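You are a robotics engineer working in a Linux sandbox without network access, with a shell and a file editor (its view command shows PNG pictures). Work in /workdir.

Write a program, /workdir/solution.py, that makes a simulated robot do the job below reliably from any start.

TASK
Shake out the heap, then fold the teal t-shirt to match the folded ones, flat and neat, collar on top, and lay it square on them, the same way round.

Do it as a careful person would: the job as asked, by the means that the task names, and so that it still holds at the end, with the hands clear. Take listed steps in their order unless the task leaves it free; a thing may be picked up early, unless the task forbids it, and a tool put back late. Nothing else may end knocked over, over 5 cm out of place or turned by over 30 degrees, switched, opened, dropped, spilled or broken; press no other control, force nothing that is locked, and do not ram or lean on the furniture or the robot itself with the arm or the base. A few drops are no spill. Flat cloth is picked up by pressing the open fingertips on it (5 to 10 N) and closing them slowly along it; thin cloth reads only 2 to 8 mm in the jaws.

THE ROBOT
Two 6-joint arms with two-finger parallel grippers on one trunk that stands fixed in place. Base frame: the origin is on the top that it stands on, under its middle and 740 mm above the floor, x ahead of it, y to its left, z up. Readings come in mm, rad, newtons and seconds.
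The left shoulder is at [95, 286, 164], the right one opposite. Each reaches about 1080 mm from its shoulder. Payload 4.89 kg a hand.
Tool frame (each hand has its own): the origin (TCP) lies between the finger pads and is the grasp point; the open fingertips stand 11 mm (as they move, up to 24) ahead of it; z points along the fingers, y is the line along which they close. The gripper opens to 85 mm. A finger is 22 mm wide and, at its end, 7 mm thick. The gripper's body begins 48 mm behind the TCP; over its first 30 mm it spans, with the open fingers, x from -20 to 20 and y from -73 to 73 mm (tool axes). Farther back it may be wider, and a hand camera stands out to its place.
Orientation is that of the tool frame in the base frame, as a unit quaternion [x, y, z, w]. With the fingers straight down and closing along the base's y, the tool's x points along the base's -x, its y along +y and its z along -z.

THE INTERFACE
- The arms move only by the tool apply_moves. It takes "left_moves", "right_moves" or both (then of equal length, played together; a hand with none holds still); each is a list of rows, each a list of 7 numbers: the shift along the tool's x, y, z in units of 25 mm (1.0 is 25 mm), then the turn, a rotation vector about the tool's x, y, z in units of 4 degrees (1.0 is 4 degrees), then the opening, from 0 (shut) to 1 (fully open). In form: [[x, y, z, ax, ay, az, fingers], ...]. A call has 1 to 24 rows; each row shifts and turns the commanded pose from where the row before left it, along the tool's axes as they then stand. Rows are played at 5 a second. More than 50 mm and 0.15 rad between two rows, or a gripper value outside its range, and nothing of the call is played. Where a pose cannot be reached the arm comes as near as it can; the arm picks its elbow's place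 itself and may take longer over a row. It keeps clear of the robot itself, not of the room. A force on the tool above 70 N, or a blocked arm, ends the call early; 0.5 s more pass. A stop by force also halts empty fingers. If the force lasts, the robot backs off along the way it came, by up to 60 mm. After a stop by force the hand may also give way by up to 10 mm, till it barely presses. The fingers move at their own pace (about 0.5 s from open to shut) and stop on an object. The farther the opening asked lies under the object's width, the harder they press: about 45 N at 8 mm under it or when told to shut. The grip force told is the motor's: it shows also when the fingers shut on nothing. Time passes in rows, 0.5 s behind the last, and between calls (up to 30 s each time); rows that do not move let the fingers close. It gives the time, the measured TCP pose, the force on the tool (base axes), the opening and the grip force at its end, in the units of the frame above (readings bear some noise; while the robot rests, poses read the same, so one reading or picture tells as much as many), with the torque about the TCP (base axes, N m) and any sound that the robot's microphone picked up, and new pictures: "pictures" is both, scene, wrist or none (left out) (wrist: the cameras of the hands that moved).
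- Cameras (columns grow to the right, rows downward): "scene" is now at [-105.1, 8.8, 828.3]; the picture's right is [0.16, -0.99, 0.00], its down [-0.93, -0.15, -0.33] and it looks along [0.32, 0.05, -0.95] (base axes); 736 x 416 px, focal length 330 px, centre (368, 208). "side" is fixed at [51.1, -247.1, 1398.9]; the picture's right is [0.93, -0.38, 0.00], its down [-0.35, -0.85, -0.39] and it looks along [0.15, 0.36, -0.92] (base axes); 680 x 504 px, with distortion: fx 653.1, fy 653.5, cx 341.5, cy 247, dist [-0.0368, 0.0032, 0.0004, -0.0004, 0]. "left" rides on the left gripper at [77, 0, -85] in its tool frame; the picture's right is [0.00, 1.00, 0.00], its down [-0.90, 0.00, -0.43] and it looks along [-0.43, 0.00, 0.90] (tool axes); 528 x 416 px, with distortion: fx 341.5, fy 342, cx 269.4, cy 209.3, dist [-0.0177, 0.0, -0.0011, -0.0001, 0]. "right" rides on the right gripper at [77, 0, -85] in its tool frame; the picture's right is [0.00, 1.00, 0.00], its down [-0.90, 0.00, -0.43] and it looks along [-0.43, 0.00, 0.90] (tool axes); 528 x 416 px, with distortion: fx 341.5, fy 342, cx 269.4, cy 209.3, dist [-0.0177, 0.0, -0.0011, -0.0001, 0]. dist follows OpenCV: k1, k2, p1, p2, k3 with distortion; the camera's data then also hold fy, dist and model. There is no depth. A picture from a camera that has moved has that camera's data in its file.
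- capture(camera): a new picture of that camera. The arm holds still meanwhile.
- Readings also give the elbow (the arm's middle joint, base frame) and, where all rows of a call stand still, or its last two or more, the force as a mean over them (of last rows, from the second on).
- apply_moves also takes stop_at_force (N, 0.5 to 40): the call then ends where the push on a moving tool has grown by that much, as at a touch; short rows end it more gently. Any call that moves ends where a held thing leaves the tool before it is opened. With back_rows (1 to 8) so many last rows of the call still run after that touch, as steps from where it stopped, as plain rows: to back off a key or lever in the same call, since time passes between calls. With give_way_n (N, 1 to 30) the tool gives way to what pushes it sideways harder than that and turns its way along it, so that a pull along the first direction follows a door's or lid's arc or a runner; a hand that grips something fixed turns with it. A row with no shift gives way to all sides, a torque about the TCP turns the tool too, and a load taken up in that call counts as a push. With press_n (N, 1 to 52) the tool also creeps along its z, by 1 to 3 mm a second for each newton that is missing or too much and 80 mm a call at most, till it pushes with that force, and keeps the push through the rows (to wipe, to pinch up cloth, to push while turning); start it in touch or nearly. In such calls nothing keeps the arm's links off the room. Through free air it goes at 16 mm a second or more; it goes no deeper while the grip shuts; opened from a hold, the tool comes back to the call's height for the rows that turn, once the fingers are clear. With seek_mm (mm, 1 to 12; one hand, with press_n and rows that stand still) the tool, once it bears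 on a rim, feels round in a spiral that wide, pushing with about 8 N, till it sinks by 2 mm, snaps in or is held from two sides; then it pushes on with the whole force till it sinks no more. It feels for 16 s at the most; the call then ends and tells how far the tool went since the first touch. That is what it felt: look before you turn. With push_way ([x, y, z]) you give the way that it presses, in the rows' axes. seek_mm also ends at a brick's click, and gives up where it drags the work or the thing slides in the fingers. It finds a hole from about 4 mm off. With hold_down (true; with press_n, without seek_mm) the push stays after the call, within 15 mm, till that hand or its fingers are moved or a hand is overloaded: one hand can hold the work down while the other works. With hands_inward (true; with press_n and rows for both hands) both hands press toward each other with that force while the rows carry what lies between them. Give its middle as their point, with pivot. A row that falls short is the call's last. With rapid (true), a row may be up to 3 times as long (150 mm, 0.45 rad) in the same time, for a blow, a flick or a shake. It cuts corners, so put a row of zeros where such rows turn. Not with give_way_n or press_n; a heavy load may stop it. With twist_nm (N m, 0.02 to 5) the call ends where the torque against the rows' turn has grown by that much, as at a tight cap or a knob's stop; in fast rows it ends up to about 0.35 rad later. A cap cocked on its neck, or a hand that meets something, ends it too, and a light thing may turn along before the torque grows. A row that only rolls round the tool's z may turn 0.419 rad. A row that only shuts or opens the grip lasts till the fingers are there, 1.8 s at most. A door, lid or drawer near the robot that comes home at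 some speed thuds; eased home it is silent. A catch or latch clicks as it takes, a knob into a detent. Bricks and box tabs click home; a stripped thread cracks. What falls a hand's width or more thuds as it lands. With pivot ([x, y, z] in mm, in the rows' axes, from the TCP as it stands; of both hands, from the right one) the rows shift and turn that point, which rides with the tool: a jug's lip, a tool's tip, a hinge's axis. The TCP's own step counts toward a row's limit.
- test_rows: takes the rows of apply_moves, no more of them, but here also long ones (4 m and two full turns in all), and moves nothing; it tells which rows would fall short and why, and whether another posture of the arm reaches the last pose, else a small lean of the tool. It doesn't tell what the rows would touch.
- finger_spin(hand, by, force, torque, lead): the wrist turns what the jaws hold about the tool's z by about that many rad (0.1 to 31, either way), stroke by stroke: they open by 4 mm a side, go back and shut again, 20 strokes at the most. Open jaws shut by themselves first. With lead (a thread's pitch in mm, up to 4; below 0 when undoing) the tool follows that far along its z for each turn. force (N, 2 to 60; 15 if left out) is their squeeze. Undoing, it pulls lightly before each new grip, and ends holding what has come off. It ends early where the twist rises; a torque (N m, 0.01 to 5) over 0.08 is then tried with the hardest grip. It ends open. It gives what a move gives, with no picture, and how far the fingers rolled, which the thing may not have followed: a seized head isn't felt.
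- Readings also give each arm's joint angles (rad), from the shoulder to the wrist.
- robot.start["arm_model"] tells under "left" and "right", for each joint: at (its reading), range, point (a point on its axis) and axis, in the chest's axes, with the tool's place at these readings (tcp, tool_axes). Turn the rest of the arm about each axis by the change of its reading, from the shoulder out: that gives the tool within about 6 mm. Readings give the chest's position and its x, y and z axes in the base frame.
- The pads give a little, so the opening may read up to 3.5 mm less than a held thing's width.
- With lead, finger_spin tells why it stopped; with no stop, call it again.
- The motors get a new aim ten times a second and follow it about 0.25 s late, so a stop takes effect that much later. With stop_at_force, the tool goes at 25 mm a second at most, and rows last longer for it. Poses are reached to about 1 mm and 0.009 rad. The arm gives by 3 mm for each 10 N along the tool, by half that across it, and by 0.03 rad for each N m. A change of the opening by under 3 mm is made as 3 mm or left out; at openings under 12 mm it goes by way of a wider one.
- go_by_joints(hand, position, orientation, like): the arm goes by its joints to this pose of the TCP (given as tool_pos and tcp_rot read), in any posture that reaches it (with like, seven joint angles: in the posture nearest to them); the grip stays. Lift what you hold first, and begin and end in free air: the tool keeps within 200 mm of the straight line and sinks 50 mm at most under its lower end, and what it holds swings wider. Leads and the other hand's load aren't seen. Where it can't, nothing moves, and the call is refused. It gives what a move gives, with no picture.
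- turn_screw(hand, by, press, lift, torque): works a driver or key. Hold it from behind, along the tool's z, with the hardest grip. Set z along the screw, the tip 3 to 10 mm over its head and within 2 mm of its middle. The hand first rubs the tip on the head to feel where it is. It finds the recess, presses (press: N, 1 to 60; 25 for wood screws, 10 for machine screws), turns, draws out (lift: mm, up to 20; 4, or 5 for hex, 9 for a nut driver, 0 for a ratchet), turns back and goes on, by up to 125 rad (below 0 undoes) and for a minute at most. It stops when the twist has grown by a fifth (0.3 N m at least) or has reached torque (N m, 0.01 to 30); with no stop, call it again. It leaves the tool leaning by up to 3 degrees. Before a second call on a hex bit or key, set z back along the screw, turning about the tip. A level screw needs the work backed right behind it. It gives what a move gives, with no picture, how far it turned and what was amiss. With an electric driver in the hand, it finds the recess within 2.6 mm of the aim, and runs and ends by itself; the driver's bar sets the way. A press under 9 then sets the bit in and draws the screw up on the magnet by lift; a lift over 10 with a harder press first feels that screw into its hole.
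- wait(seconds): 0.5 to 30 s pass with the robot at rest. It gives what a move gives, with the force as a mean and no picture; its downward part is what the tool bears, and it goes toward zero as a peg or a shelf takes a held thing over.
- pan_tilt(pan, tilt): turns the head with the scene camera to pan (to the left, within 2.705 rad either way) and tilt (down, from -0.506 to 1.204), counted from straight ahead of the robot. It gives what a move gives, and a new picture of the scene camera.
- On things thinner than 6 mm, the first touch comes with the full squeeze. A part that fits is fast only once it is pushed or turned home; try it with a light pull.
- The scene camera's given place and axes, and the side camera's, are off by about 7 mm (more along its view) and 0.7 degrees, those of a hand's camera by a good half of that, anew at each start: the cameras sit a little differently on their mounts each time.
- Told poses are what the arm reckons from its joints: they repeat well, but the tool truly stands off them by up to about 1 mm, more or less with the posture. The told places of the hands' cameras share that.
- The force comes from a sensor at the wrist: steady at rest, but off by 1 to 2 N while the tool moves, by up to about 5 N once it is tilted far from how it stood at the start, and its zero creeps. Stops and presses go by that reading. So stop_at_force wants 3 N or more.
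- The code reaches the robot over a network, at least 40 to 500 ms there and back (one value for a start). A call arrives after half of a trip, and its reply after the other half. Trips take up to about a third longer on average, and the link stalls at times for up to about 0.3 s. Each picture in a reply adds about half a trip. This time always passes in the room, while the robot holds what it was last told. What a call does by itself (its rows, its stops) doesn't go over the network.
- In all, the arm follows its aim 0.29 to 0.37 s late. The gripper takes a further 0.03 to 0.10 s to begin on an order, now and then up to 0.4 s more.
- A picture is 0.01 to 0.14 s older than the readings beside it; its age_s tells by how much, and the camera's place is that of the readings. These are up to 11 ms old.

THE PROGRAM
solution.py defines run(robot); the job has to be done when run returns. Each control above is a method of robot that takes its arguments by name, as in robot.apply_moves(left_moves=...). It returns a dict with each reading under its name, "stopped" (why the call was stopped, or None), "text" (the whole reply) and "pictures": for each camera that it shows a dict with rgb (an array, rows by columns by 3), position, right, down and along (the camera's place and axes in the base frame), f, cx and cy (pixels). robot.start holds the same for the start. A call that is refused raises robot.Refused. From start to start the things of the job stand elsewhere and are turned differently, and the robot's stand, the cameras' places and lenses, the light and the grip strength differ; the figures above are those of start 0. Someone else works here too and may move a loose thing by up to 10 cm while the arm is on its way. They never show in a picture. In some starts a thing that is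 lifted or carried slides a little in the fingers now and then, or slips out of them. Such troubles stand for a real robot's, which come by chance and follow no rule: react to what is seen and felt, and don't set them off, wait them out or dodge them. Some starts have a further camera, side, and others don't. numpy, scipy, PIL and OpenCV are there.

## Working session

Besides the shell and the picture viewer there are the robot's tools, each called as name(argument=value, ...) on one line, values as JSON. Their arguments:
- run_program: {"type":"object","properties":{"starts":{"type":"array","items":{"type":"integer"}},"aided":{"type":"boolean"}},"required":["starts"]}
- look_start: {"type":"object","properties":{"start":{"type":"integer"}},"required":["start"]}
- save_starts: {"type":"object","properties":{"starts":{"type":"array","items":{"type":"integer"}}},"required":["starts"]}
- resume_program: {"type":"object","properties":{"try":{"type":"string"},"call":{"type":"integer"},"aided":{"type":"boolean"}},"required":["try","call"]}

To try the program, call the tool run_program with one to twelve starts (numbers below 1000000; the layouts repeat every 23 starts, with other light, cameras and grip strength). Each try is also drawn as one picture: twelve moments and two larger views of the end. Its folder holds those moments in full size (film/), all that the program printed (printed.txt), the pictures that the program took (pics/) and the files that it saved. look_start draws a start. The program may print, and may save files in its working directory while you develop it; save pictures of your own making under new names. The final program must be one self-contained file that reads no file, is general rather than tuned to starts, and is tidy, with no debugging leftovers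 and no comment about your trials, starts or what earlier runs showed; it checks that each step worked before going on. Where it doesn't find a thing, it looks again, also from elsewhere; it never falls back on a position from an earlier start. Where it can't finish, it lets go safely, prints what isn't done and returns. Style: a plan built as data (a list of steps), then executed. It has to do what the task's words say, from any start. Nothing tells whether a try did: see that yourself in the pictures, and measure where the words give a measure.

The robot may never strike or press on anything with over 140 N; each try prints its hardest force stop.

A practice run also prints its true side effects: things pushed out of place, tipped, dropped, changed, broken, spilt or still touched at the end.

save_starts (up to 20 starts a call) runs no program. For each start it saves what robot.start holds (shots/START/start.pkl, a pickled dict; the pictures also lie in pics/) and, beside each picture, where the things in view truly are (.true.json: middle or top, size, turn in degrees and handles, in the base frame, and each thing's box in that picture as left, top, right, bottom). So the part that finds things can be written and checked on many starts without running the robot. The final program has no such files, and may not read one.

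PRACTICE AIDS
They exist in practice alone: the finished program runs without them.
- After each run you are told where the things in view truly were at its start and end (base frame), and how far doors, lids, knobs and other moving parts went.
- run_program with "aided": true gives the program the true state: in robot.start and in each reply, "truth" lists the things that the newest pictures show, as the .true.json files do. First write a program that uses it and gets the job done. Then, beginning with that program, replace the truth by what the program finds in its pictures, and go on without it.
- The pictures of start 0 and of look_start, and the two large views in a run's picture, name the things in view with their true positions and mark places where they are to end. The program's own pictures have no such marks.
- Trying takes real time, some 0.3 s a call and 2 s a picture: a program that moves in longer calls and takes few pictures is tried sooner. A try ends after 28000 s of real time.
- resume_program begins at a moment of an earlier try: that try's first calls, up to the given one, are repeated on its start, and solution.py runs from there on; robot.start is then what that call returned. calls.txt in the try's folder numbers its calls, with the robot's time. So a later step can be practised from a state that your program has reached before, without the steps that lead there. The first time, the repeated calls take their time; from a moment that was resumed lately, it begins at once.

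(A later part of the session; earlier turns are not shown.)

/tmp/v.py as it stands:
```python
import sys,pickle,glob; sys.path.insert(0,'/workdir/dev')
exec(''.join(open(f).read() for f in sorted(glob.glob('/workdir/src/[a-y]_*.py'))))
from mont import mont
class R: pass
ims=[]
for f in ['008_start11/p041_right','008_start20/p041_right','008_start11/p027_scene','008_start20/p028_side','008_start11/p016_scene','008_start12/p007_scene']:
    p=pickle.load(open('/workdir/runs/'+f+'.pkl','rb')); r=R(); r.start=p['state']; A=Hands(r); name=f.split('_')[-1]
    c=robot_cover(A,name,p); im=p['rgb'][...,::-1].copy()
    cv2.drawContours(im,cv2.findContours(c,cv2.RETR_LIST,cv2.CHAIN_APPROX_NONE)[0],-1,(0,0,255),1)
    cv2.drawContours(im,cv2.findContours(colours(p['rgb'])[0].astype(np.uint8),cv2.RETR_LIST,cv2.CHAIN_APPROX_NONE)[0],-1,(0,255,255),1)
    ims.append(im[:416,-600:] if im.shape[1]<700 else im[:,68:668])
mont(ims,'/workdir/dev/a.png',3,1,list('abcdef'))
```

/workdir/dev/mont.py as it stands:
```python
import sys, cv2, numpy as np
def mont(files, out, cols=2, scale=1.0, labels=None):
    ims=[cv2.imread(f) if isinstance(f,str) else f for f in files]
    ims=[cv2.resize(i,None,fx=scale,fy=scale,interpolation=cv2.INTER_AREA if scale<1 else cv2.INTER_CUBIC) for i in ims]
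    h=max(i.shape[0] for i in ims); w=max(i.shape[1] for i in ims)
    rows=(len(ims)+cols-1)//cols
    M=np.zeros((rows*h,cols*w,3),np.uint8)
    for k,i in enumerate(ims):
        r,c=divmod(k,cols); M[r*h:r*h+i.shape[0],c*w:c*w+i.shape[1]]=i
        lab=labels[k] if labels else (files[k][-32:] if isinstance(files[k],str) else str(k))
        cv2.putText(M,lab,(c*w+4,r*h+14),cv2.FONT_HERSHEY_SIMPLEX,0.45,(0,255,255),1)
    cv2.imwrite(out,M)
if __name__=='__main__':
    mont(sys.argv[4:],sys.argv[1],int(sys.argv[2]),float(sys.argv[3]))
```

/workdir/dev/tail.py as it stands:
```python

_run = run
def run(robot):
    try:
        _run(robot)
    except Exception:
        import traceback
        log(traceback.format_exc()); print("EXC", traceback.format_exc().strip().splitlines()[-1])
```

```bash
cd /workdir; ls; ls src dev; wc -l src/*; cat dev/mk.sh; cat dev/v.py
```

```text
__pycache__
dev
pics
runs
shots
solution.py
src
start0
dev:
a.png
b.png
base.py
caps.py
data.py
dbg.py
e1.py
e10.py
e2.py
e3.py
e4.py
e5.py
e6.py
e7.py
e8.py
e9.py
kin.py
lib.py
mk.sh
mock.py
mont.py
o0.png
o1.png
old1
oshow.py
planshow.py
replay.py
show.py
t1.py
t10.py
t11.py
t12.py
t2.py
t3.py
t4.py
t5.py
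t6.py
t7.py
t8.py
t9.py
tail.py
util.py
v.py
v2.py
wshow.py
x_base.py
x_fold.py

src:
a_kin.py
b_move.py
c_hold.py
d_see.py
e_shape.py
g_site.py
h_cloth.py
i_ways.py
j_job.py
  169 src/a_kin.py
  185 src/b_move.py
  155 src/c_hold.py
  202 src/d_see.py
   32 src/e_shape.py
   80 src/g_site.py
   51 src/h_cloth.py
  244 src/i_ways.py
  360 src/j_job.py
 1478 total
#!/bin/bash
cd /workdir; cat src/[a-y]_*.py dev/dbg.py "$@" dev/tail.py > solution.py; python3 -m py_compile solution.py && date
TIME_LIMIT = 300.0
```

```bash
cd /workdir; cat src/a_kin.py src/b_move.py src/c_hold.py
```

```text
import collections
import contextlib
import itertools

import cv2
import numpy as np
from scipy import ndimage, optimize
from scipy.spatial.transform import Rotation

# ---------------------------------------------------------------- geometry

HANDS = ("left", "right")
OTHER = {"left": "right", "right": "left"}
SIDE = {"left": 1.0, "right": -1.0}
UP = np.array([0.0, 0.0, 1.0])


def unit(v):
    v = np.asarray(v, float)
    return v / np.maximum(np.linalg.norm(v, axis=-1, keepdims=True), 1e-9)


def norm(v):
    return np.linalg.norm(v, axis=-1)


def heading(angle):
    return np.array([np.cos(angle), np.sin(angle)])


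def bearing(v):
    return float(np.arctan2(v[1], v[0]))


def perp(v):
    return np.array([-v[1], v[0]])


def wrap(angle):
    return (angle + np.pi) % (2 * np.pi) - np.pi


def at(xy, z):
    return np.array([xy[0], xy[1], z], float)


def spin(vector):
    return Rotation.from_rotvec(vector).as_matrix()


def fingers_down(yaw, lean=0.0, toward=0.0):
    """Tool axes with the camera on the side opposite to yaw, the fingers leaning toward a bearing."""
    upright = spin(UP * yaw) @ np.diag([-1.0, 1.0, -1.0])
    return spin(lean * np.array([np.sin(toward), -np.cos(toward), 0.0])) @ upright


# ---------------------------------------------------------------- the arms' model

UPPER_ARM, FOREARM, WRIST_OFFSET, WRIST_LINK, TOOL_LENGTH = 425.0, 392.0, 134.0, 100.0, 242.0
SHOULDER = {hand: np.array([60.0, 420.0 * SIDE[hand], 164.0]) for hand in HANDS}
JOINT_LOW = np.array([-2.82, -1.52, 0.035, -1.01, -2.82, -2.91])
JOINT_HIGH = np.array([2.82, 1.81, 2.83, 4.62, 2.82, 2.91])
LINK_RADII = np.array([68, 62, 52, 62, 45, 46, 46, 46, 36, 24, 33], float)
ARMS_APART = 16.0
MAST = (np.array([[0, 0, 0], [40, 0, 165], [0, 0, 170], [-130, -30, 830]], float),
        np.array([[0, 0, 160], [-70, 0, 165], [-120, 0, 780], [-130, 30, 830]], float),
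        np.array([42, 36, 24, 65], float))


def arm_plane(hand, yaw):
    zero = np.zeros_like(yaw)
    ahead = np.stack([np.cos(yaw), np.sin(yaw), zero], -1)
    return ahead, SIDE[hand] * np.stack([np.sin(yaw), -np.cos(yaw), zero], -1)


def forward(hand, q):
    """Tool places, tool axes and link capsules for rows of six joint angles."""
    q = np.atleast_2d(q)
    ahead, inward = arm_plane(hand, -SIDE[hand] * q[:, 0])

    def tilted(angle):
        return np.sin(angle)[:, None] * ahead + np.cos(angle)[:, None] * UP

    base = SHOULDER[hand] + 0 * ahead
    elbow = base + UPPER_ARM * tilted(q[:, 1])
    wrist1 = elbow + FOREARM * tilted(q[:, 1] + q[:, 2])
    pitch = q[:, 1] + q[:, 2] - q[:, 3]
    link = tilted(pitch + np.pi / 2)
    wrist2 = wrist1 + WRIST_OFFSET * inward
    wrist3 = wrist2 + WRIST_LINK * link
    z = -np.sin(q[:, 4:5]) * tilted(pitch) + np.cos(q[:, 4:5]) * inward
    roll = -SIDE[hand] * q[:, 5:6]
    x = -np.cos(roll) * link - np.sin(roll) * np.cross(z, link)
    y = np.cross(z, x)
    tcp = wrist3 + TOOL_LENGTH * z
    ends = [(base * [1, 1, 0], base + 30 * UP), (base, base + 150 * inward),
            (base + 138 * inward, elbow + 138 * inward), (elbow + 153 * inward, elbow + 7 * inward),
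            (elbow + 7 * inward, wrist1 + 7 * inward), (wrist1 - 10 * inward, wrist2),
            (wrist2 - 15 * link, wrist3), (wrist3 - 15 * z, tcp - 115 * z),
            (tcp - 45 * y - 58 * z, tcp + 45 * y - 58 * z), (tcp + 30 * x - 120 * z, tcp + 78 * x - 90 * z),
            (tcp - 50 * z, tcp + 8 * z)]
    links = (np.stack([a for a, _ in ends], 1), np.stack([b for _, b in ends], 1), LINK_RADII)
    return tcp, np.stack([x, y, z], -1), links


def inverse(hand, places, axes):
    """Joint angles (elbow up, wrist unflipped) for tool poses; NaN where out of reach."""
    places, axes = np.reshape(places, (-1, 3)), np.reshape(axes, (-1, 3, 3))
    side, z = SIDE[hand], axes[:, :, 2]
    w = places - TOOL_LENGTH * z - SHOULDER[hand]
    with np.errstate(invalid="ignore"):
        yaw = np.arctan2(w[:, 1], w[:, 0]) + side * np.arcsin(WRIST_OFFSET / norm(w[:, :2]))
        ahead, inward = arm_plane(hand, yaw)
        swing = np.arccos(np.clip((z * inward).sum(1), -1, 1))
        pitch = np.arctan2(-(z * ahead).sum(1), -z[:, 2])
        link = np.cos(pitch)[:, None] * ahead - np.sin(pitch)[:, None] * UP
        out = (w * ahead).sum(1) - WRIST_LINK * np.cos(pitch)
        high = w[:, 2] + WRIST_LINK * np.sin(pitch)
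        elbow = np.arccos((out ** 2 + high ** 2 - UPPER_ARM ** 2 - FOREARM ** 2) / (2 * UPPER_ARM * FOREARM))
        lift = np.arctan2(out, high) - np.arctan2(FOREARM * np.sin(elbow), UPPER_ARM + FOREARM * np.cos(elbow))
        x = axes[:, :, 0]
        roll = np.arctan2(-(x * np.cross(z, link)).sum(1), -(x * link).sum(1))
    return np.stack([-side * yaw, lift, elbow, lift + elbow - pitch, swing, -side * roll], 1)


def part(links, index):
    return links[0][..., index, :], links[1][..., index, :], links[2][index]


def joined(*sets):
    return tuple(np.concatenate(parts) for parts in zip(*(capsules for capsules in sets if capsules is not None)))


def gap(first, second):
    """Least distance between two sets of capsules, for each row of poses."""
    p, d1 = first[0][..., :, None, :], (first[1] - first[0])[..., :, None, :]
    q, d2 = second[0][..., None, :, :], (second[1] - second[0])[..., None, :, :]
    r = p - q

    def dot(u, v):
        return np.einsum("...i,...i->...", u, v)

    a, e, b, c, f = dot(d1, d1) + 1e-6, dot(d2, d2) + 1e-6, dot(d1, d2), dot(d1, r), dot(d2, r)
    s = np.clip((b * f - c * e) / np.maximum(a * e - b * b, 1e-6), 0, 1)
    t = np.clip((b * s + f) / e, 0, 1)
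    s = np.clip((b * t - c) / a, 0, 1)
    apart = norm(r + s[..., None] * d1 - t[..., None] * d2) - first[2][:, None] - second[2][None, :]
    return apart.min((-1, -2))


def own_room(hand, q):
    """Room (mm) that an arm has to the mast, itself, the table and its joints' ends; below 0 it has none."""
    q = np.atleast_2d(q)
    valid = np.isfinite(q).all(1)
    q = np.where(valid[:, None], q, 0.0)
    links = forward(hand, q)[2]
    lowest = np.minimum(links[0][:, 3:10, 2], links[1][:, 3:10, 2]) - LINK_RADII[3:10]
    joints = np.minimum(q - JOINT_LOW, JOINT_HIGH - q).min(1)
    room = np.min([gap(part(links, slice(2, 11)), MAST) - 6,
                   gap(part(links, slice(5, 11)), part(links, slice(0, 3))) - 14,
                   gap(part(links, slice(8, 11)), part(links, slice(4, 5))),
                   lowest[:, :4].min(1) - 50, lowest[:, 4:].min(1) + 30,
                   400 * (joints - 0.04), 300 * (q[:, 2] - 0.25), 200 * (np.sin(q[:, 4]) - 0.25)], 0)
    return np.where(valid, room, -1e3)


def room_between(left_q, right_q):
    left, right = (forward(hand, np.nan_to_num(q))[2] for hand, q in zip(HANDS, (left_q, right_q)))
    return gap(left, right) - ARMS_APART


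# ---------------------------------------------------------------- moving

ROW_MM, ROW_RAD, ROWS_A_CALL = 48.0, 0.145, 24
LEAST_ROOM = 8.0


class Trouble(Exception):
    """A step did not work out; the plan goes on from what is seen then."""


def blend(start, end, shares):
    """Poses on the straight way between two poses."""
    turn = Rotation.from_matrix(start[1].T @ end[1]).as_rotvec()
    shares = np.asarray(shares, float)[:, None]
    return start[0] + shares * (end[0] - start[0]), start[1] @ spin(shares * turn)


def steps_of(track):
    places, axes = track
    turns = Rotation.from_matrix(np.swapaxes(axes[:-1], 1, 2) @ axes[1:]).as_rotvec()
    return np.einsum("nji,nj->ni", axes[:-1], np.diff(places, axis=0)), turns


def through(poses, samples=12):
    """A finely sampled track through poses, straight from each to the next."""
    shares = np.arange(1, samples + 1) / samples
    legs = [blend(a, b, shares) for a, b in zip(poses, poses[1:])]
    return (np.concatenate([[poses[0][0]]] + [leg[0] for leg in legs]),
            np.concatenate([[poses[0][1]]] + [leg[1] for leg in legs]))


def paced(tracks, row_mm, row_rad):
    """The tracks cut into rows that take each hand no faster than asked."""
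    effort = 1e-6
    for track in tracks.values():
        shifts, turns = steps_of(track)
        effort = np.maximum(effort, np.maximum(norm(shifts) / row_mm, norm(turns) / row_rad))
    time = np.concatenate([[0], np.cumsum(effort)])
    marks = np.interp(np.linspace(0, time[-1], int(np.ceil(time[-1])) + 1), time, np.arange(len(time)))
    index = np.minimum(marks.astype(int), len(time) - 2)
    share = (marks - index)[:, None]
    result = {}
    for hand, (places, axes) in tracks.items():
        turns = steps_of((places, axes))[1][index]
        result[hand] = (places[index] + share * (places[index + 1] - places[index]), axes[index] @ spin(share * turns))
    return result


class Arms:
    """Both arms: readings, checked moves and pictures."""

    def __init__(self, robot):
        self.robot, self.now = robot, robot.start
        self.opening = {hand: 0.0 if self.width(hand) < 20 else min(1.0, self.width(hand) / 85) for hand in HANDS}
        self.dice = np.random.default_rng(0)
        self.keep_off = None

    def place(self, hand):
        return np.array(self.now[hand + "_tool_pos"], float)

    def axes(self, hand):
        return Rotation.from_quat(self.now[hand + "_tcp_rot"]).as_matrix()

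    def pose(self, hand):
        return self.place(hand), self.axes(hand)

    def joints(self, hand):
        return np.delete(np.array(self.now[hand + "_joint angles"], float), 2)

    def width(self, hand):
        return self.now[hand + "_width"]

    def force(self, hand):
        return np.array(self.now[hand + "_ft_force"], float)

    def call(self, control, **arguments):
        try:
            self.now = {**self.now, **getattr(self.robot, control)(**arguments)}
        except self.robot.Refused as refusal:
            raise Trouble(f"{control} was refused: {refusal}")
        return self.now

    def picture(self, camera):
        return self.call("capture", camera=camera)["pictures"][camera]

    def room(self, joint_tracks):
        """Least room along joint tracks; an arm without one stands still."""
        q = {hand: np.atleast_2d(joint_tracks.get(hand, self.joints(hand))) for hand in HANDS}
        room = room_between(q["left"], q["right"])
        for hand, track in joint_tracks.items():
            room = np.minimum(room, own_room(hand, track))
            if len(q[hand]) > 1 and not np.abs(np.diff(q[hand], axis=0)).max() < 2.0:
                return -1e3
        if len(room) > 2 and room[0] > -100:
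            room = room + max(0.0, 2 * LEAST_ROOM - room[0]) * np.linspace(1, 0, len(room))
        return float(room.min())

    def track_room(self, tracks):
        return self.room({hand: inverse(hand, *track) for hand, track in tracks.items()})

    def play(self, tracks, opening=None, speed=240.0, rest=0, **options):
        """Plays tracks that begin at the hands' present poses, at a speed in mm a second."""
        pace = speed / 5
        self.opening.update(opening or {})
        if pace > ROW_MM:
            options["rapid"] = True
        for _ in range(7):
            tracks, rows = paced(tracks, pace, ROW_RAD * max(1.0, pace / ROW_MM)), {}
            for hand, track in tracks.items():
                shifts, turns = steps_of(track)
                steps = np.vstack([np.hstack([shifts / 25, np.degrees(turns) / 4]), np.zeros((rest, 6))])[:ROWS_A_CALL]
                rows[hand] = np.hstack([steps, np.full((len(steps), 1), self.opening[hand])])
            stopped = self.send(rows, **options)
            if stopped and "stop_at_force" not in options:
                raise Trouble(stopped)
            misses = np.max([norm(places - self.place(hand)) + 50 * norm(axes - self.axes(hand)).max(1)
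                             for hand, (places, axes) in tracks.items()], 0)
            if stopped or misses[-1] < (6 if len(misses) > ROWS_A_CALL + 1 else 15):
                return
            reached = int(np.argmin(misses))
            if misses[reached] > 45:
                break
            onward = min(reached + (1 if reached == ROWS_A_CALL else 2), len(misses) - 1)
            tracks = self.lines({hand: list(zip(*track))[onward:] for hand, track in tracks.items()})
        raise Trouble("an arm fell short")

    def send(self, rows, **options):
        self.call("apply_moves", **{hand + "_moves": np.asarray(rows[hand], float).tolist() for hand in rows}, **options)
        self.opening.update({hand: float(rows[hand][-1][6]) for hand in rows})
        return self.now["stopped"]

    def lines(self, ways):
        return {hand: through([self.pose(hand)] + list(poses)) for hand, poses in ways.items()}

    def go(self, ways, **options):
        """Takes each hand straight through its list of poses."""
        tracks = self.lines(ways)
        if self.track_room(tracks) < 0:
            raise Trouble("no room for the arms on this way")
        self.play(tracks, **options)

    def shift(self, offsets, **options):
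        self.go({hand: [(self.place(hand) + offset, self.axes(hand))] for hand, offset in offsets.items()}, **options)

    def grip(self, openings, rows=1, **options):
        return self.send({hand: [[0] * 6 + [opening]] * rows for hand, opening in openings.items()}, **options)

    def free_way(self, goals, floor, keep_off=None):
        """Joint tracks to the goal poses, with the tools above a floor and clear of the capsules keep_off."""
        ends = {hand: (self.joints(hand), inverse(hand, *goal)[0]) for hand, goal in goals.items()}
        if not all(np.isfinite(end).all() for _, end in ends.values()):
            raise Trouble("a pose is out of reach")
        share = np.linspace(0, 1, 25)[:, None]
        best = (-1e9, None)
        for attempt in range(160):
            tracks, room = {}, 1e3
            for hand, (start, end) in ends.items():
                reach = min(attempt, 60) / 60 * np.array([0.7, 0.5, 0.6, 0.6, 0.5, 0.0])
                timing = share ** np.exp(self.dice.normal() * min(attempt, 20) / 40)
                tracks[hand] = start + timing * (end - start) + np.sin(np.pi * share) * self.dice.normal(size=6) * reach
                places, _, links = forward(hand, tracks[hand])
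                limit = np.minimum(floor, np.minimum(places[0, 2] + norm(places[:, :2] - places[0, :2]),
                                                     places[-1, 2] + norm(places[:, :2] - places[-1, :2])))
                room = min(room, (places[:, 2] - limit).min() + 32)
                if keep_off is not None:
                    off = gap(part(links, slice(3, 11)), keep_off)
                    room = min(room, off.min() + max(0.0, 25 - min(off[0], off[-1])))
            if room > best[0]:
                room = min(room, self.room(tracks))
            if room > best[0]:
                best = (room, tracks)
            if best[0] > 20 - attempt / 5 and best[0] > 0:
                return best[1]
        raise Trouble("no free way for the arms")

    def travel(self, goals, floor=120.0, keep_off=None, speed=500.0, **options):
        """Takes the hands to poses by a free way in joint space."""
        tracks = {}
        for hand, q in self.free_way(goals, floor, keep_off or self.keep_off).items():
            places, axes, _ = forward(hand, q)
            places[0], axes[0] = self.pose(hand)
            tracks[hand] = (places, axes)
        self.play(tracks, speed=speed, **options)


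# ---------------------------------------------------------------- ways of the fingertips
# A way is a list of stations. A station's lean is a level vector that points where the fingers point;
# its length is their angle from the plumb line. None in a way stands for the hand as it is.

Station = collections.namedtuple("Station", "tip yaw lean pinch", defaults=((0.0, 0.0), False))
Choices = collections.namedtuple("Choices", "places axes starts ends offsets costs joints")

TIP_AHEAD, HOVER = 22.0, 40.0
ASIDE = {hand: (at((230, 770 * SIDE[hand]), 330), fingers_down(0.9 * SIDE[hand])) for hand in HANDS}
PARKED = {hand: inverse(hand, *ASIDE[hand])[0] for hand in HANDS}
LEANS = [[0.0, 0.0]] + [size * heading(k * np.pi / 4) for size in (0.18, 0.36, 0.58, 0.8) for k in range(8)]
FREEDOM = np.array([[*lean, twist] for twist in (0.0, 0.55, -0.55) for lean in LEANS])
PINCH_LEANS = np.array([0.0, 0.15, -0.15, 0.3, -0.3, 0.45, -0.45, 0.6, -0.6, 0.72, -0.72])


def leaning(yaws, leans):
    """Tool axes for yaws and leans."""
    return spin(np.c_[leans[:, 1], -leans[:, 0], 0 * yaws]) @ spin(np.outer(yaws, UP)) @ fingers_down(0.0)


def yaw_of(axes):
    swing = np.cross(axes[:, 2], -UP)
    upright = spin(unit(swing) * np.arctan2(norm(swing), -axes[2, 2])) @ axes
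    return bearing(-upright[:, 0])


def shortfall(room):
    return np.maximum(0, 28 - room) / 25 + 100 * (room < LEAST_ROOM)


def standing(hand, q):
    """The one choice of a hand that stays as it is."""
    places, axes, links = forward(hand, q)
    return Choices(places, axes, links[0], links[1], np.zeros((1, 3)), np.zeros(1), np.atleast_2d(q))


def choices(hand, station, keep_off, rival):
    """The poses near a station, best first.

    A pinch may lean only along the fingers' width, so that both touch. rival is the other hand's place."""
    tip, yaw, lean, pinch = station
    offsets = np.outer(PINCH_LEANS, [*heading(yaw), 0]) if pinch else FREEDOM
    axes = leaning(yaw + offsets[:, 2], lean + offsets[:, :2])
    places = tip - TIP_AHEAD * axes[:, :, 2]
    q = inverse(hand, places, axes)
    links, room = forward(hand, np.nan_to_num(q))[2], own_room(hand, q)
    if pinch:
        room = np.minimum(room, own_room(hand, inverse(hand, places + HOVER * UP, axes)))
    if keep_off is not None:
        room = np.minimum(room, gap(part(links, slice(3, 10)), keep_off) + 15)
    costs = (1.0 if tip[2] < 90 else 0.4) * norm(offsets) + shortfall(room) + 100 * (norm(lean + offsets[:, :2]) > 1.02)
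    crowding = np.maximum(0, 260 - norm(links[1][:, 5:8, :2] - rival[:2]).min(1)) / 120
    order = np.argsort(costs + crowding)
    order = order[costs[order] < 100]
    return Choices(*(field[order] for field in (places, axes, links[0], links[1], offsets, costs, np.nan_to_num(q))))


def way_choices(hand, way, turn, other_way, keep_off, idle):
    """The choices at each station of a way with its yaws turned, or None where one has none."""
    found, waiting = [], forward(OTHER[hand], idle[OTHER[hand]])[0][0]
    for station, other in zip(way, other_way):
        found.append(choices(hand, station._replace(yaw=station.yaw + turn), keep_off, other.tip if other else waiting)
                     if station else standing(hand, idle[hand]))
        if not len(found[-1].costs):
            return None
    return found


def best_poses(found, idle, kept):
    """The cheapest run through the first choices of one or both hands, as its cost and each hand's poses."""
    count = len(next(iter(found.values())))
    runs = [[Choices(*(field[:kept] for field in options)) for options in found.get(hand, [standing(hand, idle[hand])] * count)]
            for hand in HANDS]
    total, sources = 0.0, []
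    for k, (left, right) in enumerate(zip(*runs)):
        if k:
            left_step, right_step = (0.5 * norm(run[k].offsets[:, None] - run[k - 1].offsets)
                                     + 100 * (norm(run[k].joints[:, None] - run[k - 1].joints) > 3) for run in runs)
            left_sums = left_step[:, :, None] + total
            right_sums = left_sums.min(1)[:, None] + right_step
            sources.append((left_sums.argmin(1), right_sums.argmin(2)))
            total = right_sums.min(2)
        apart = gap(part((left.starts[:, None], left.ends[:, None], LINK_RADII), slice(2, 11)),
                    part((right.starts, right.ends, LINK_RADII), slice(2, 11)))
        total = total + left.costs[:, None] + right.costs + shortfall(apart - ARMS_APART) * (len(left.costs) * len(right.costs) > 1)
        if total.min() >= 100:
            return 100.0, None
    picks = [np.unravel_index(np.argmin(total), total.shape)]
    for left_source, right_source in reversed(sources):
        picks.insert(0, (left_source[picks[0][0], right_source[picks[0]]], right_source[picks[0]]))
    return float(total.min()), {hand: [(options.places[pick[k]], options.axes[pick[k]]) for options, pick in zip(runs[k], picks)]
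                                for k, hand in enumerate(HANDS) if hand in found}


def passable(poses, idle):
    """Whether the arms have room all along the straight legs between their poses."""
    q = {hand: inverse(hand, *through(stops, 5))[1:] for hand, stops in poses.items()}
    return (all(own_room(hand, track).min() > 2 and np.abs(np.diff(track, axis=0)).max() < 2 for hand, track in q.items())
            and room_between(*(q.get(hand, idle[hand]) for hand in HANDS)).min() > 2)


def plan_ways(ways, turns=None, hands=None, keep_off=None, idle=PARKED):
    """Shares out one or two ways among the hands; returns the cost and each hand's poses (None where nothing fits).

    turns lists for each way the changes of its yaw that would do as well; idle holds the arms' joints as they stand."""
    trials = []
    for order in [hands] if hands else itertools.permutations(HANDS, len(ways)):
        options = []
        for k, (hand, way) in enumerate(zip(order, ways)):
            other_way = ways[1 - k] if len(ways) == 2 else [None] * len(way)
            options.append([])
            for turn, flip in itertools.product(turns[k] if turns else (0.0,), (0.0, np.pi) if way[0] and way[0].pinch else (0.0,)):
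                found = way_choices(hand, way, turn + flip, other_way, keep_off, idle)
                if found:
                    options[-1].append((0.4 * abs(wrap(2 * turn)), sum(station.costs.min() for station in found), found))
            if not options[-1]:
                break
        for pair in itertools.product(*options):
            trials.append((sum(extra + least for extra, least, _ in pair), sum(extra for extra, _, _ in pair),
                           {hand: found for hand, (_, _, found) in zip(order, pair)}))
    trials.sort(key=lambda trial: trial[0])
    best = (100.0, None)
    for kept, count in ((16, 20), (44, 6)):
        for least, extra, found in trials[:count]:
            if least < best[0] - 0.2:
                cost, poses = best_poses(found, idle, kept)
                if cost + extra < best[0] and passable(poses, idle):
                    best = (cost + extra, poses)
        if best[1]:
            break
    return best


def legs(poses, first=None, last=None):
    return {hand: stops[first:last] for hand, stops in poses.items()}


class Hands(Arms):
    """Moves told by where the fingertips go."""

    def tip(self, hand):
        return self.place(hand) + TIP_AHEAD * self.axes(hand)[:, 2]

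    def yaw(self, hand):
        return yaw_of(self.axes(hand))

    def postures(self):
        return {hand: self.joints(hand) for hand in HANDS}

    def onward(self, hands, ways, turns=(0.0,)):
        """Poses that take the hands from where they are along their ways, or None."""
        _, poses = plan_ways([[None, *way] for way in ways], [turns] * len(ways), hands, self.keep_off, self.postures())
        return poses and legs(poses, 1)
```

```bash
cd /workdir; cat src/d_see.py src/e_shape.py src/g_site.py src/h_cloth.py
```

```text
# ---------------------------------------------------------------- seeing

CELL = 2.0
GRID_X, GRID_Y = np.arange(-300.0, 1000.0, CELL), np.arange(-800.0, 800.0, CELL)
GRID = np.stack(np.meshgrid(GRID_X, GRID_Y, indexing="ij"), -1)
CORNER = GRID[0, 0]


def project(camera, points):
    """Pixels of points in the base frame; far outside the picture for what the camera cannot see."""
    offset = np.asarray(points, float) - camera["position"]
    depth = offset @ np.asarray(camera["along"])
    x, y = (offset @ np.asarray(camera[axis]) / np.maximum(depth, 1.0) for axis in ("right", "down"))
    k1, k2, p1, p2, k3 = camera.get("dist", [0.0] * 5)
    r2 = x * x + y * y
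    radial = 1 + r2 * (k1 + r2 * (k2 + r2 * k3))
    pixels = np.stack([camera["f"] * (x * radial + 2 * p1 * x * y + p2 * (r2 + 2 * x * x)) + camera["cx"],
                       camera.get("fy", camera["f"]) * (y * radial + p1 * (r2 + 2 * y * y) + 2 * p2 * x * y)
                       + camera["cy"]], -1)
    return np.where(((depth < 1) | (r2 > 4))[..., None], -1e4, pixels)


def colours(rgb):
    """Masks of teal cloth, purple print and wood, by ratios that brightness does not change."""
    smooth = cv2.GaussianBlur(rgb.astype(np.float32), (0, 0), 0.8) + 6
    green, blue = np.log(smooth[..., 1] / smooth[..., 0]), np.log(smooth[..., 2] / smooth[..., 1])
    return ((green > 0.14) & (green - 1.3 * blue > 0.27), (blue > 0.28) & (green < -0.05),
            (green < -0.1) & (blue < -0.2) & (blue < green + 0.12))


def disc(radius):
    return cv2.getStructuringElement(cv2.MORPH_ELLIPSE, (2 * int(round(radius / CELL)) + 1,) * 2)


def grown(mask, radius):
    change = cv2.dilate if radius > 0 else cv2.erode
    return change(mask.astype(np.uint8), disc(abs(radius))) > 0


def area(mask):
    return float(mask.sum()) * CELL ** 2


def blobs(mask):
    """The connected parts of a mask, largest first."""
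    count, labels, stats, _ = cv2.connectedComponentsWithStats(mask.astype(np.uint8), connectivity=4)
    return [labels == 1 + k for k in np.argsort(-stats[1:, cv2.CC_STAT_AREA])[:6]]


def sample(grid, points):
    cells = (np.asarray(points, float)[..., :2] - CORNER) / CELL
    return ndimage.map_coordinates(np.asarray(grid, np.float32), np.moveaxis(np.atleast_2d(cells), -1, 0), order=1,
                                   mode="nearest").reshape(cells.shape[:-1])


def filled(polygon):
    cells = np.round((np.asarray(polygon) - CORNER)[:, ::-1] / CELL * 8).astype(np.int32)
    return cv2.fillPoly(np.zeros(GRID.shape[:2], np.uint8), [cells], 1, shift=3) > 0


def depth_in(mask):
    """Signed distance to a mask's edge, positive inside."""
    inside, outside = (cv2.distanceTransform(m.astype(np.uint8), cv2.DIST_L2, 5) for m in (mask, ~mask))
    return CELL * np.where(mask, inside - 0.5, 0.5 - outside)


def resampled(line, step):
    run = np.concatenate([[0], np.cumsum(norm(np.diff(line, axis=0)))])
    marks = np.linspace(0, run[-1], max(2, int(round(run[-1] / step)) + 1))
    return np.stack([np.interp(marks, run, line[:, k]) for k in range(2)], 1)


def outline(mask, step=CELL):
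    """The outer edge of a mask, counter-clockwise seen from above, in even steps."""
    found = max(cv2.findContours(mask.astype(np.uint8), cv2.RETR_EXTERNAL, cv2.CHAIN_APPROX_NONE)[0], key=len)
    line = ndimage.gaussian_filter1d(found[:, 0, ::-1] * CELL + CORNER, 1.2, axis=0, mode="wrap")
    if (line[:, 0] * np.roll(line[:, 1], -1) - line[:, 1] * np.roll(line[:, 0], -1)).sum() < 0:
        line = line[::-1]
    return resampled(np.vstack([line, line[:1]]), step)[:-1]


def robot_cover(arms, name, camera):
    """The pixels of a picture that the robot itself may hide."""
    cover = np.zeros(camera["rgb"].shape[:2], np.uint8)
    bodies = [part(MAST, slice(0, 3))]
    for hand in HANDS:
        links = part(forward(hand, arms.joints(hand))[2], slice(0, 7 if hand == name else 10))
        bodies.append((links[0][0], links[1][0], links[2]))
        for side in (-1, 1):
            inner = arms.width(hand) / 2 - 1
            finger = [(x * half, side * y, z) for x in (-1, 1) for half, z, reach in ((12, 25 - inner / 3.2, 12), (16, -55, 34))
                      for y in (inner, inner + reach)]
            pixels = project(camera, arms.place(hand) + np.array(finger) @ arms.axes(hand).T)
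            if (pixels > -1e4).all():
                cv2.fillConvexPoly(cover, cv2.convexHull(pixels.astype(np.int32)), 1)
    for starts, ends, radii in bodies:
        for start, end, radius in zip(starts, ends, radii):
            balls = np.linspace(start, end, int(norm(end - start) / 12) + 2)
            depths = (balls - camera["position"]) @ np.asarray(camera["along"])
            for pixel, depth, far in zip(project(camera, balls), depths, norm(balls - camera["position"])):
                if pixel[0] > -1e4 and far > 2.2 * radius + 60:
                    cv2.circle(cover, tuple(int(v) for v in pixel), int(camera["f"] * (radius + 2) * far / depth ** 2), 1, -1)
    return cover


class View:
    """A picture laid onto a level plane."""

    def __init__(self, camera, cover, height):
        self.camera, self.cover, self.height = camera, cover, height
        self.eye = np.asarray(camera["position"], float)
        pixels = project(camera, np.dstack([GRID, np.full(GRID.shape[:2], height)])).astype(np.float32)
        self.rgb = cv2.remap(camera["rgb"], pixels, None, cv2.INTER_LINEAR)
        self.seen = cv2.remap(1 - cover, pixels, None, cv2.INTER_NEAREST) > 0
        self.teal, self.purple, self.wood = (mask & self.seen for mask in colours(self.rgb))

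    def level(self, height):
        return View(self.camera, self.cover, height)

    def hide(self, points):
        """Takes what lies behind the body with these corner points as not seen."""
        cast = self.eye + (points - self.eye) * ((self.eye[2] - self.height) / (self.eye[2] - points[:, 2]))[:, None]
        self.seen = self.seen & ~filled(cv2.convexHull(cast[:, :2].astype(np.float32))[:, 0])
        self.teal, self.purple, self.wood = (mask & self.seen for mask in (self.teal, self.purple, self.wood))
        return self

    def add(self, other):
        """Fills in from another view what this one does not show."""
        for name in ("teal", "purple", "wood", "seen"):
            setattr(self, name, np.where(self.seen, getattr(self, name), getattr(other, name)))


REST = {hand: (at((500, 470 * SIDE[hand]), 300), fingers_down(0.0)) for hand in HANDS}


class Eyes(Hands):
    """Looks at places on the table with the cameras."""

    def __init__(self, robot):
        super().__init__(robot)
        self.mounts = {}
        for hand in HANDS:
            camera, (place, axes) = robot.start["pictures"][hand], self.pose(hand)
            self.mounts[hand] = {**camera, "position": axes.T @ (camera["position"] - place),
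                                 **{axis: axes.T @ camera[axis] for axis in ("right", "down", "along")}}

    def view(self, name, height=4.0):
        camera = self.picture(name)
        return View(camera, robot_cover(self, name, camera), height)

    def head_view(self, target, height=4.0):
        toward = np.asarray(target, float) - self.robot.start["pictures"]["scene"]["position"]
        tilt = min(1.2, np.arctan2(-toward[2], norm(toward[:2])))
        camera = self.call("pan_tilt", pan=0.5 * bearing(toward), tilt=float(tilt))["pictures"]["scene"]
        return View(camera, robot_cover(self, "scene", camera), height)

    def lookouts(self, hand, points, other_q, keep_off):
        """Poses from which a hand's camera sees the points past the arms, and their costs."""
        mount, count = self.mounts[hand], 2500
        middle = (points.min(0) + points.max(0)) / 2
        eyes = middle + self.dice.uniform([-130, -130, 300], [130, 130, 680], (count, 3))
        along = unit(middle + self.dice.uniform(-150, 150, (count, 3)) * [1, 1, 0] - eyes)
        right = unit(np.cross(along, np.c_[heading(self.dice.uniform(-np.pi, np.pi, count)).T, np.zeros(count)]))
        axes = np.stack([right, np.cross(along, right), along], -1) @ np.array([mount[k] for k in ("right", "down", "along")])
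        axes = Rotation.from_matrix(axes).as_matrix()
        places = eyes - axes @ mount["position"]
        u, v = np.moveaxis(project(mount, (points - places[:, None]) @ axes), -1, 0)
        rows, columns = mount["rgb"].shape[:2]
        tip_u, tip_v = project(mount, [13, 38, 14])
        hidden = (v > tip_v - 6) & (abs(u - mount["cx"]) > tip_u - mount["cx"] - 6)
        cost = 20 * (hidden | (u < 6) | (v < 6) | (u > columns - 6) | (v > rows - 6)).mean(1)
        cost += (eyes[:, 2] - middle[2]) / 500 + 3 * norm((eyes - middle)[:, :2]) / (eyes[:, 2] - middle[2])
        best = np.argsort(cost)[:400]
        places, axes, eyes, cost = places[best], axes[best], eyes[best], cost[best]
        q = inverse(hand, places, axes)
        links, others = forward(hand, np.nan_to_num(q))[2], forward(OTHER[hand], other_q)[2]
        room = np.minimum(own_room(hand, q), gap(links, others) - ARMS_APART)
        if keep_off is not None:
            room = np.minimum(room, gap(part(links, slice(3, 11)), keep_off))
        cost += shortfall(room) + 0.08 * np.nan_to_num(norm(q - self.joints(hand)))
        for point in points:
            ray = (eyes[:, None], point[None, None], np.zeros(1))
            cost += 20 / len(points) * (np.min([gap(ray, part(links, slice(0, 7))), gap(ray, others), gap(ray, MAST)], 0) < 0)
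        return places, axes, cost

    def look(self, points, height=4.0, hands=HANDS, keep_off=None):
        """A view of points on the table from above, by one of the given hands; these end open."""
        points, options = np.c_[points, np.full(len(points), height)], []
        for hand in hands:
            resting = {OTHER[hand]: REST[OTHER[hand]]} if OTHER[hand] in hands else {}
            other_q = inverse(OTHER[hand], *REST[OTHER[hand]]) if resting else self.joints(OTHER[hand])
            places, axes, cost = self.lookouts(hand, points, other_q, keep_off or self.keep_off)
            options += [(cost[k], hand, {hand: (places[k], axes[k]), **resting}) for k in np.argsort(cost)[:4]]
        for _, hand, goals in sorted(options, key=lambda option: option[0]):
            try:
                self.travel(goals, keep_off=keep_off, opening=dict.fromkeys(hands, 1.0), rest=1)
                return self.view(hand, height)
            except Trouble:
                continue
        raise Trouble("no place to look from")


# ---------------------------------------------------------------- the shirt's shape

# Half of the flat shirt's edge as (along, across) in mm, from the back of the neck to the hem.
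HALF_EDGE = np.array([[218, 0], [222, 30], [234, 52], [214, 100], [194, 147], [174, 190], [122, 262],
                      [42, 213], [48, 173], [-100, 166], [-234, 164], [-234, 0]], float)
EDGE = np.vstack([HALF_EDGE, HALF_EDGE[-2:0:-1] * [1, -1]])


class Frame:
    """A place and a direction on the table; its points are (along, across)."""

    def __init__(self, origin, angle):
        self.origin, self.angle = np.asarray(origin, float)[:2], float(angle)
        self.axes = np.array([heading(angle), perp(heading(angle))])

    def __call__(self, points):
        return self.origin + np.asarray(points, float) @ self.axes

    def local(self, points):
        return (np.asarray(points, float)[..., :2] - self.origin) @ self.axes.T


def fit_edge(depth, model, frame, scale=8.0):
    """The frame near the given one that puts the model's points on a mask's edge, and their misses."""
    def misses(guess):
        return sample(depth, Frame(guess[:2], guess[2] / 200)(model))

    best = optimize.least_squares(misses, [*frame.origin, 200 * frame.angle], loss="cauchy", f_scale=scale,
                                  diff_step=None, x_scale=10.0, max_nfev=40)
    return Frame(best.x[:2], best.x[2] / 200), best.fun


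# ---------------------------------------------------------------- the table and the pile

PILE_HALF, PILE_TOP = np.array([122.0, 107.0]), 50.0
BOARD_HALF = np.array([150.0, 128.0])
PRINT_AT = 35.0
CORNERS = np.array([[1, 1], [-1, 1], [-1, -1], [1, -1]], float)


def rim(half, step=40.0):
    return resampled(CORNERS[[0, 1, 2, 3, 0]] * half, step)[:-1]


def solid(view):
    """Cloth with its print, without specks."""
    return grown(grown(ndimage.binary_fill_holes(grown(view.teal | view.purple, 4)), -8), 4)


def find_table(view):
    """Signed distance to the edge of the wooden top that the robot stands on."""
    near = view.wood & (norm(GRID) < 330)
    if area(near) < 2e4:
        raise Trouble("the table is not seen")
    ratios = np.diff(np.log(cv2.GaussianBlur(view.rgb.astype(np.float32), (0, 0), 1.5) + 6), axis=-1)
    like = view.seen & (norm(ratios - np.median(ratios[near], axis=0)) < 0.13)
    top = max(blobs(grown(grown(like, -5), 5)), key=lambda blob: area(blob & near))
    return depth_in(hull(top))


def find_pile(view):
    """The frame of the pile, its first axis from the collar to the fold, or None."""
    cloth, best = solid(view), (0.7, None)
    inside = np.vstack([rim(PILE_HALF - 18), rim(PILE_HALF / 2)])
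    inner, outer = cloth + 0.6 * ~view.seen, (view.seen & ~cloth) + 0.6 * ~view.seen
    for mark in blobs(grown(grown(view.purple, 5), -5)):
        for angle in np.radians(np.arange(0, 360, 4)) if area(mark) > 1500 else ():
            frame = Frame(GRID[mark].mean(0) - PRINT_AT * heading(angle), angle)
            score = sample(inner, frame(inside)).mean() * sample(outer, frame(rim(PILE_HALF + 24))).mean()
            if score > best[0]:
                best = (score, frame)
    return best[1]


def hull(mask):
    return filled(cv2.convexHull(GRID[mask].astype(np.float32))[:, 0])


def measure_pile(view):
    """The pile's frame from a close view, or None."""
    rough = find_pile(view)
    if rough is None:
        return None
    cloth = blobs(solid(view) & filled(rough(CORNERS * (PILE_HALF + 20))))[0]
    frame, misses = fit_edge(depth_in(hull(cloth)), rim(PILE_HALF - 3, 8.0), rough)
    return frame if np.median(np.abs(misses)) < 8 else None


POSTS = np.array([[0, 0], [40, 0], SHOULDER["left"][:2], SHOULDER["right"][:2]])
POST_RADII = np.array([42.0, 30.0, 70.0, 70.0])


class Site:
    """The table with what stands on it, as distances from each of its points."""

    def __init__(self, table, pile):
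        self.table, self.pile = table, pile
        self.posts = (norm(GRID[:, :, None] - POSTS) - POST_RADII).min(-1)
        self.board = -depth_in(filled(pile(CORNERS * BOARD_HALF)))
        self.free = np.min([table, self.posts, self.board], 0)
        self.pile_box = np.array([at(corner, z) for corner in pile(CORNERS * (PILE_HALF + 9)) for z in (8, PILE_TOP)])
        rods = [[at(pile([end, across]), 15) for across in (-70, 0, 70)] for end in (-85, 85)]
        self.pile_rods = (np.array(rods[0]), np.array(rods[1]), np.full(3, 42.0))

    def takes_pinch(self, point, way, opening):
        """Whether both fingers, closing along a way, come down on the free table."""
        return sample(self.free, point + np.outer([-1, 1], way) * (opening / 2 + 4)).min() > 8

    def plan(self, ways, turns=None, hands=None, idle=PARKED):
        return plan_ways(ways, turns, hands, self.pile_rods, idle)


# ---------------------------------------------------------------- reading the shirt

# The print as (along, across) from the gem's middle, which lies GEM_AT up from the shirt's middle.
GEM = np.array([[37, 33], [6, 52], [-52, 0], [6, -52], [37, -33]], float)
LETTERS = np.stack(np.meshgrid([-72.0, -68.0, -64.0], np.arange(-68.0, 69.0, 4)), -1).reshape(-1, 2)
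GEM_AT = 89.0


def find_print(view, cloth):
    """The shirt's frame as its print tells it, or None where no whole gem shows."""
    ink = grown(cloth, -3) & view.seen & ~view.teal
    gems = [blob for blob in blobs(grown(grown(ink, -8), 8)) if area(blob & view.purple) > 1500]
    if not gems or not 3500 < area(gems[0]) < 9000:
        return None
    middle, depth, letters = GRID[gems[0]].mean(0), depth_in(gems[0]), ink & ~grown(gems[0], 4)
    edge = resampled(np.vstack([GEM, GEM[:1]]), 5)
    frames = [Frame(middle, angle) for angle in np.radians(np.arange(0, 360, 3))]
    best = min(frames, key=lambda frame: np.abs(sample(depth, frame(edge))).mean() - 8 * sample(letters, frame(LETTERS)).mean())
    return Frame(best([-GEM_AT, 0]), best.angle)


def bends(line, reach=14.0):
    """How sharply an outline turns at each of its points; corners that stand out count above 0."""
    step = int(reach / CELL)
    ahead, behind = (np.roll(line, -step, 0) - line) @ [1, 1j], (line - np.roll(line, step, 0)) @ [1, 1j]
    return np.angle(ahead / behind)


def find_neck(line, printed=None):
    """The index of the neck's middle on an outline, and how far (mm) the outline there is from a collar's and shoulders'."""
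    arcs, misfit = np.arange(-126, 127, 6), np.inf
    around = (line @ [1, 1j])[(np.arange(len(line))[:, None] + (arcs / CELL).astype(int)) % len(line)]
    around -= around.mean(1, keepdims=True)
    weights = np.where(abs(arcs) < 80, 2.0, 1.0)
    weights = np.sqrt(weights / weights.sum())
    hinges = np.c_[arcs ** 0, arcs, np.maximum(0, arcs - 55), np.maximum(0, -arcs - 55)] * weights[:, None]
    for dip, width in itertools.product((0.7, 1.1), (0.9, 1.0, 1.1)):
        half = HALF_EDGE[:7] * [1, width]
        half[:2, 0] = half[2, 0] + dip * (half[:2, 0] - half[2, 0])
        half = resampled(half, 1.0)[abs(arcs)]
        model = half[:, 0] + 1j * np.sign(arcs) * half[:, 1]
        model -= model.mean()
        turn = around @ model.conj()
        off = (around * (turn / abs(turn)).conj()[:, None] - model).real
        detail = off * weights - (off * weights) @ hinges @ np.linalg.pinv(hinges)
        misfit = np.minimum(misfit, norm(detail) + 0.3 * np.sqrt((off ** 2).mean(1)))
    if printed is not None:
        misfit = misfit - 1.0 + np.maximum(0, norm(line - printed(HALF_EDGE[0])) - 30) / 15
    return int(np.argmin(misfit)), float(misfit.min())
```

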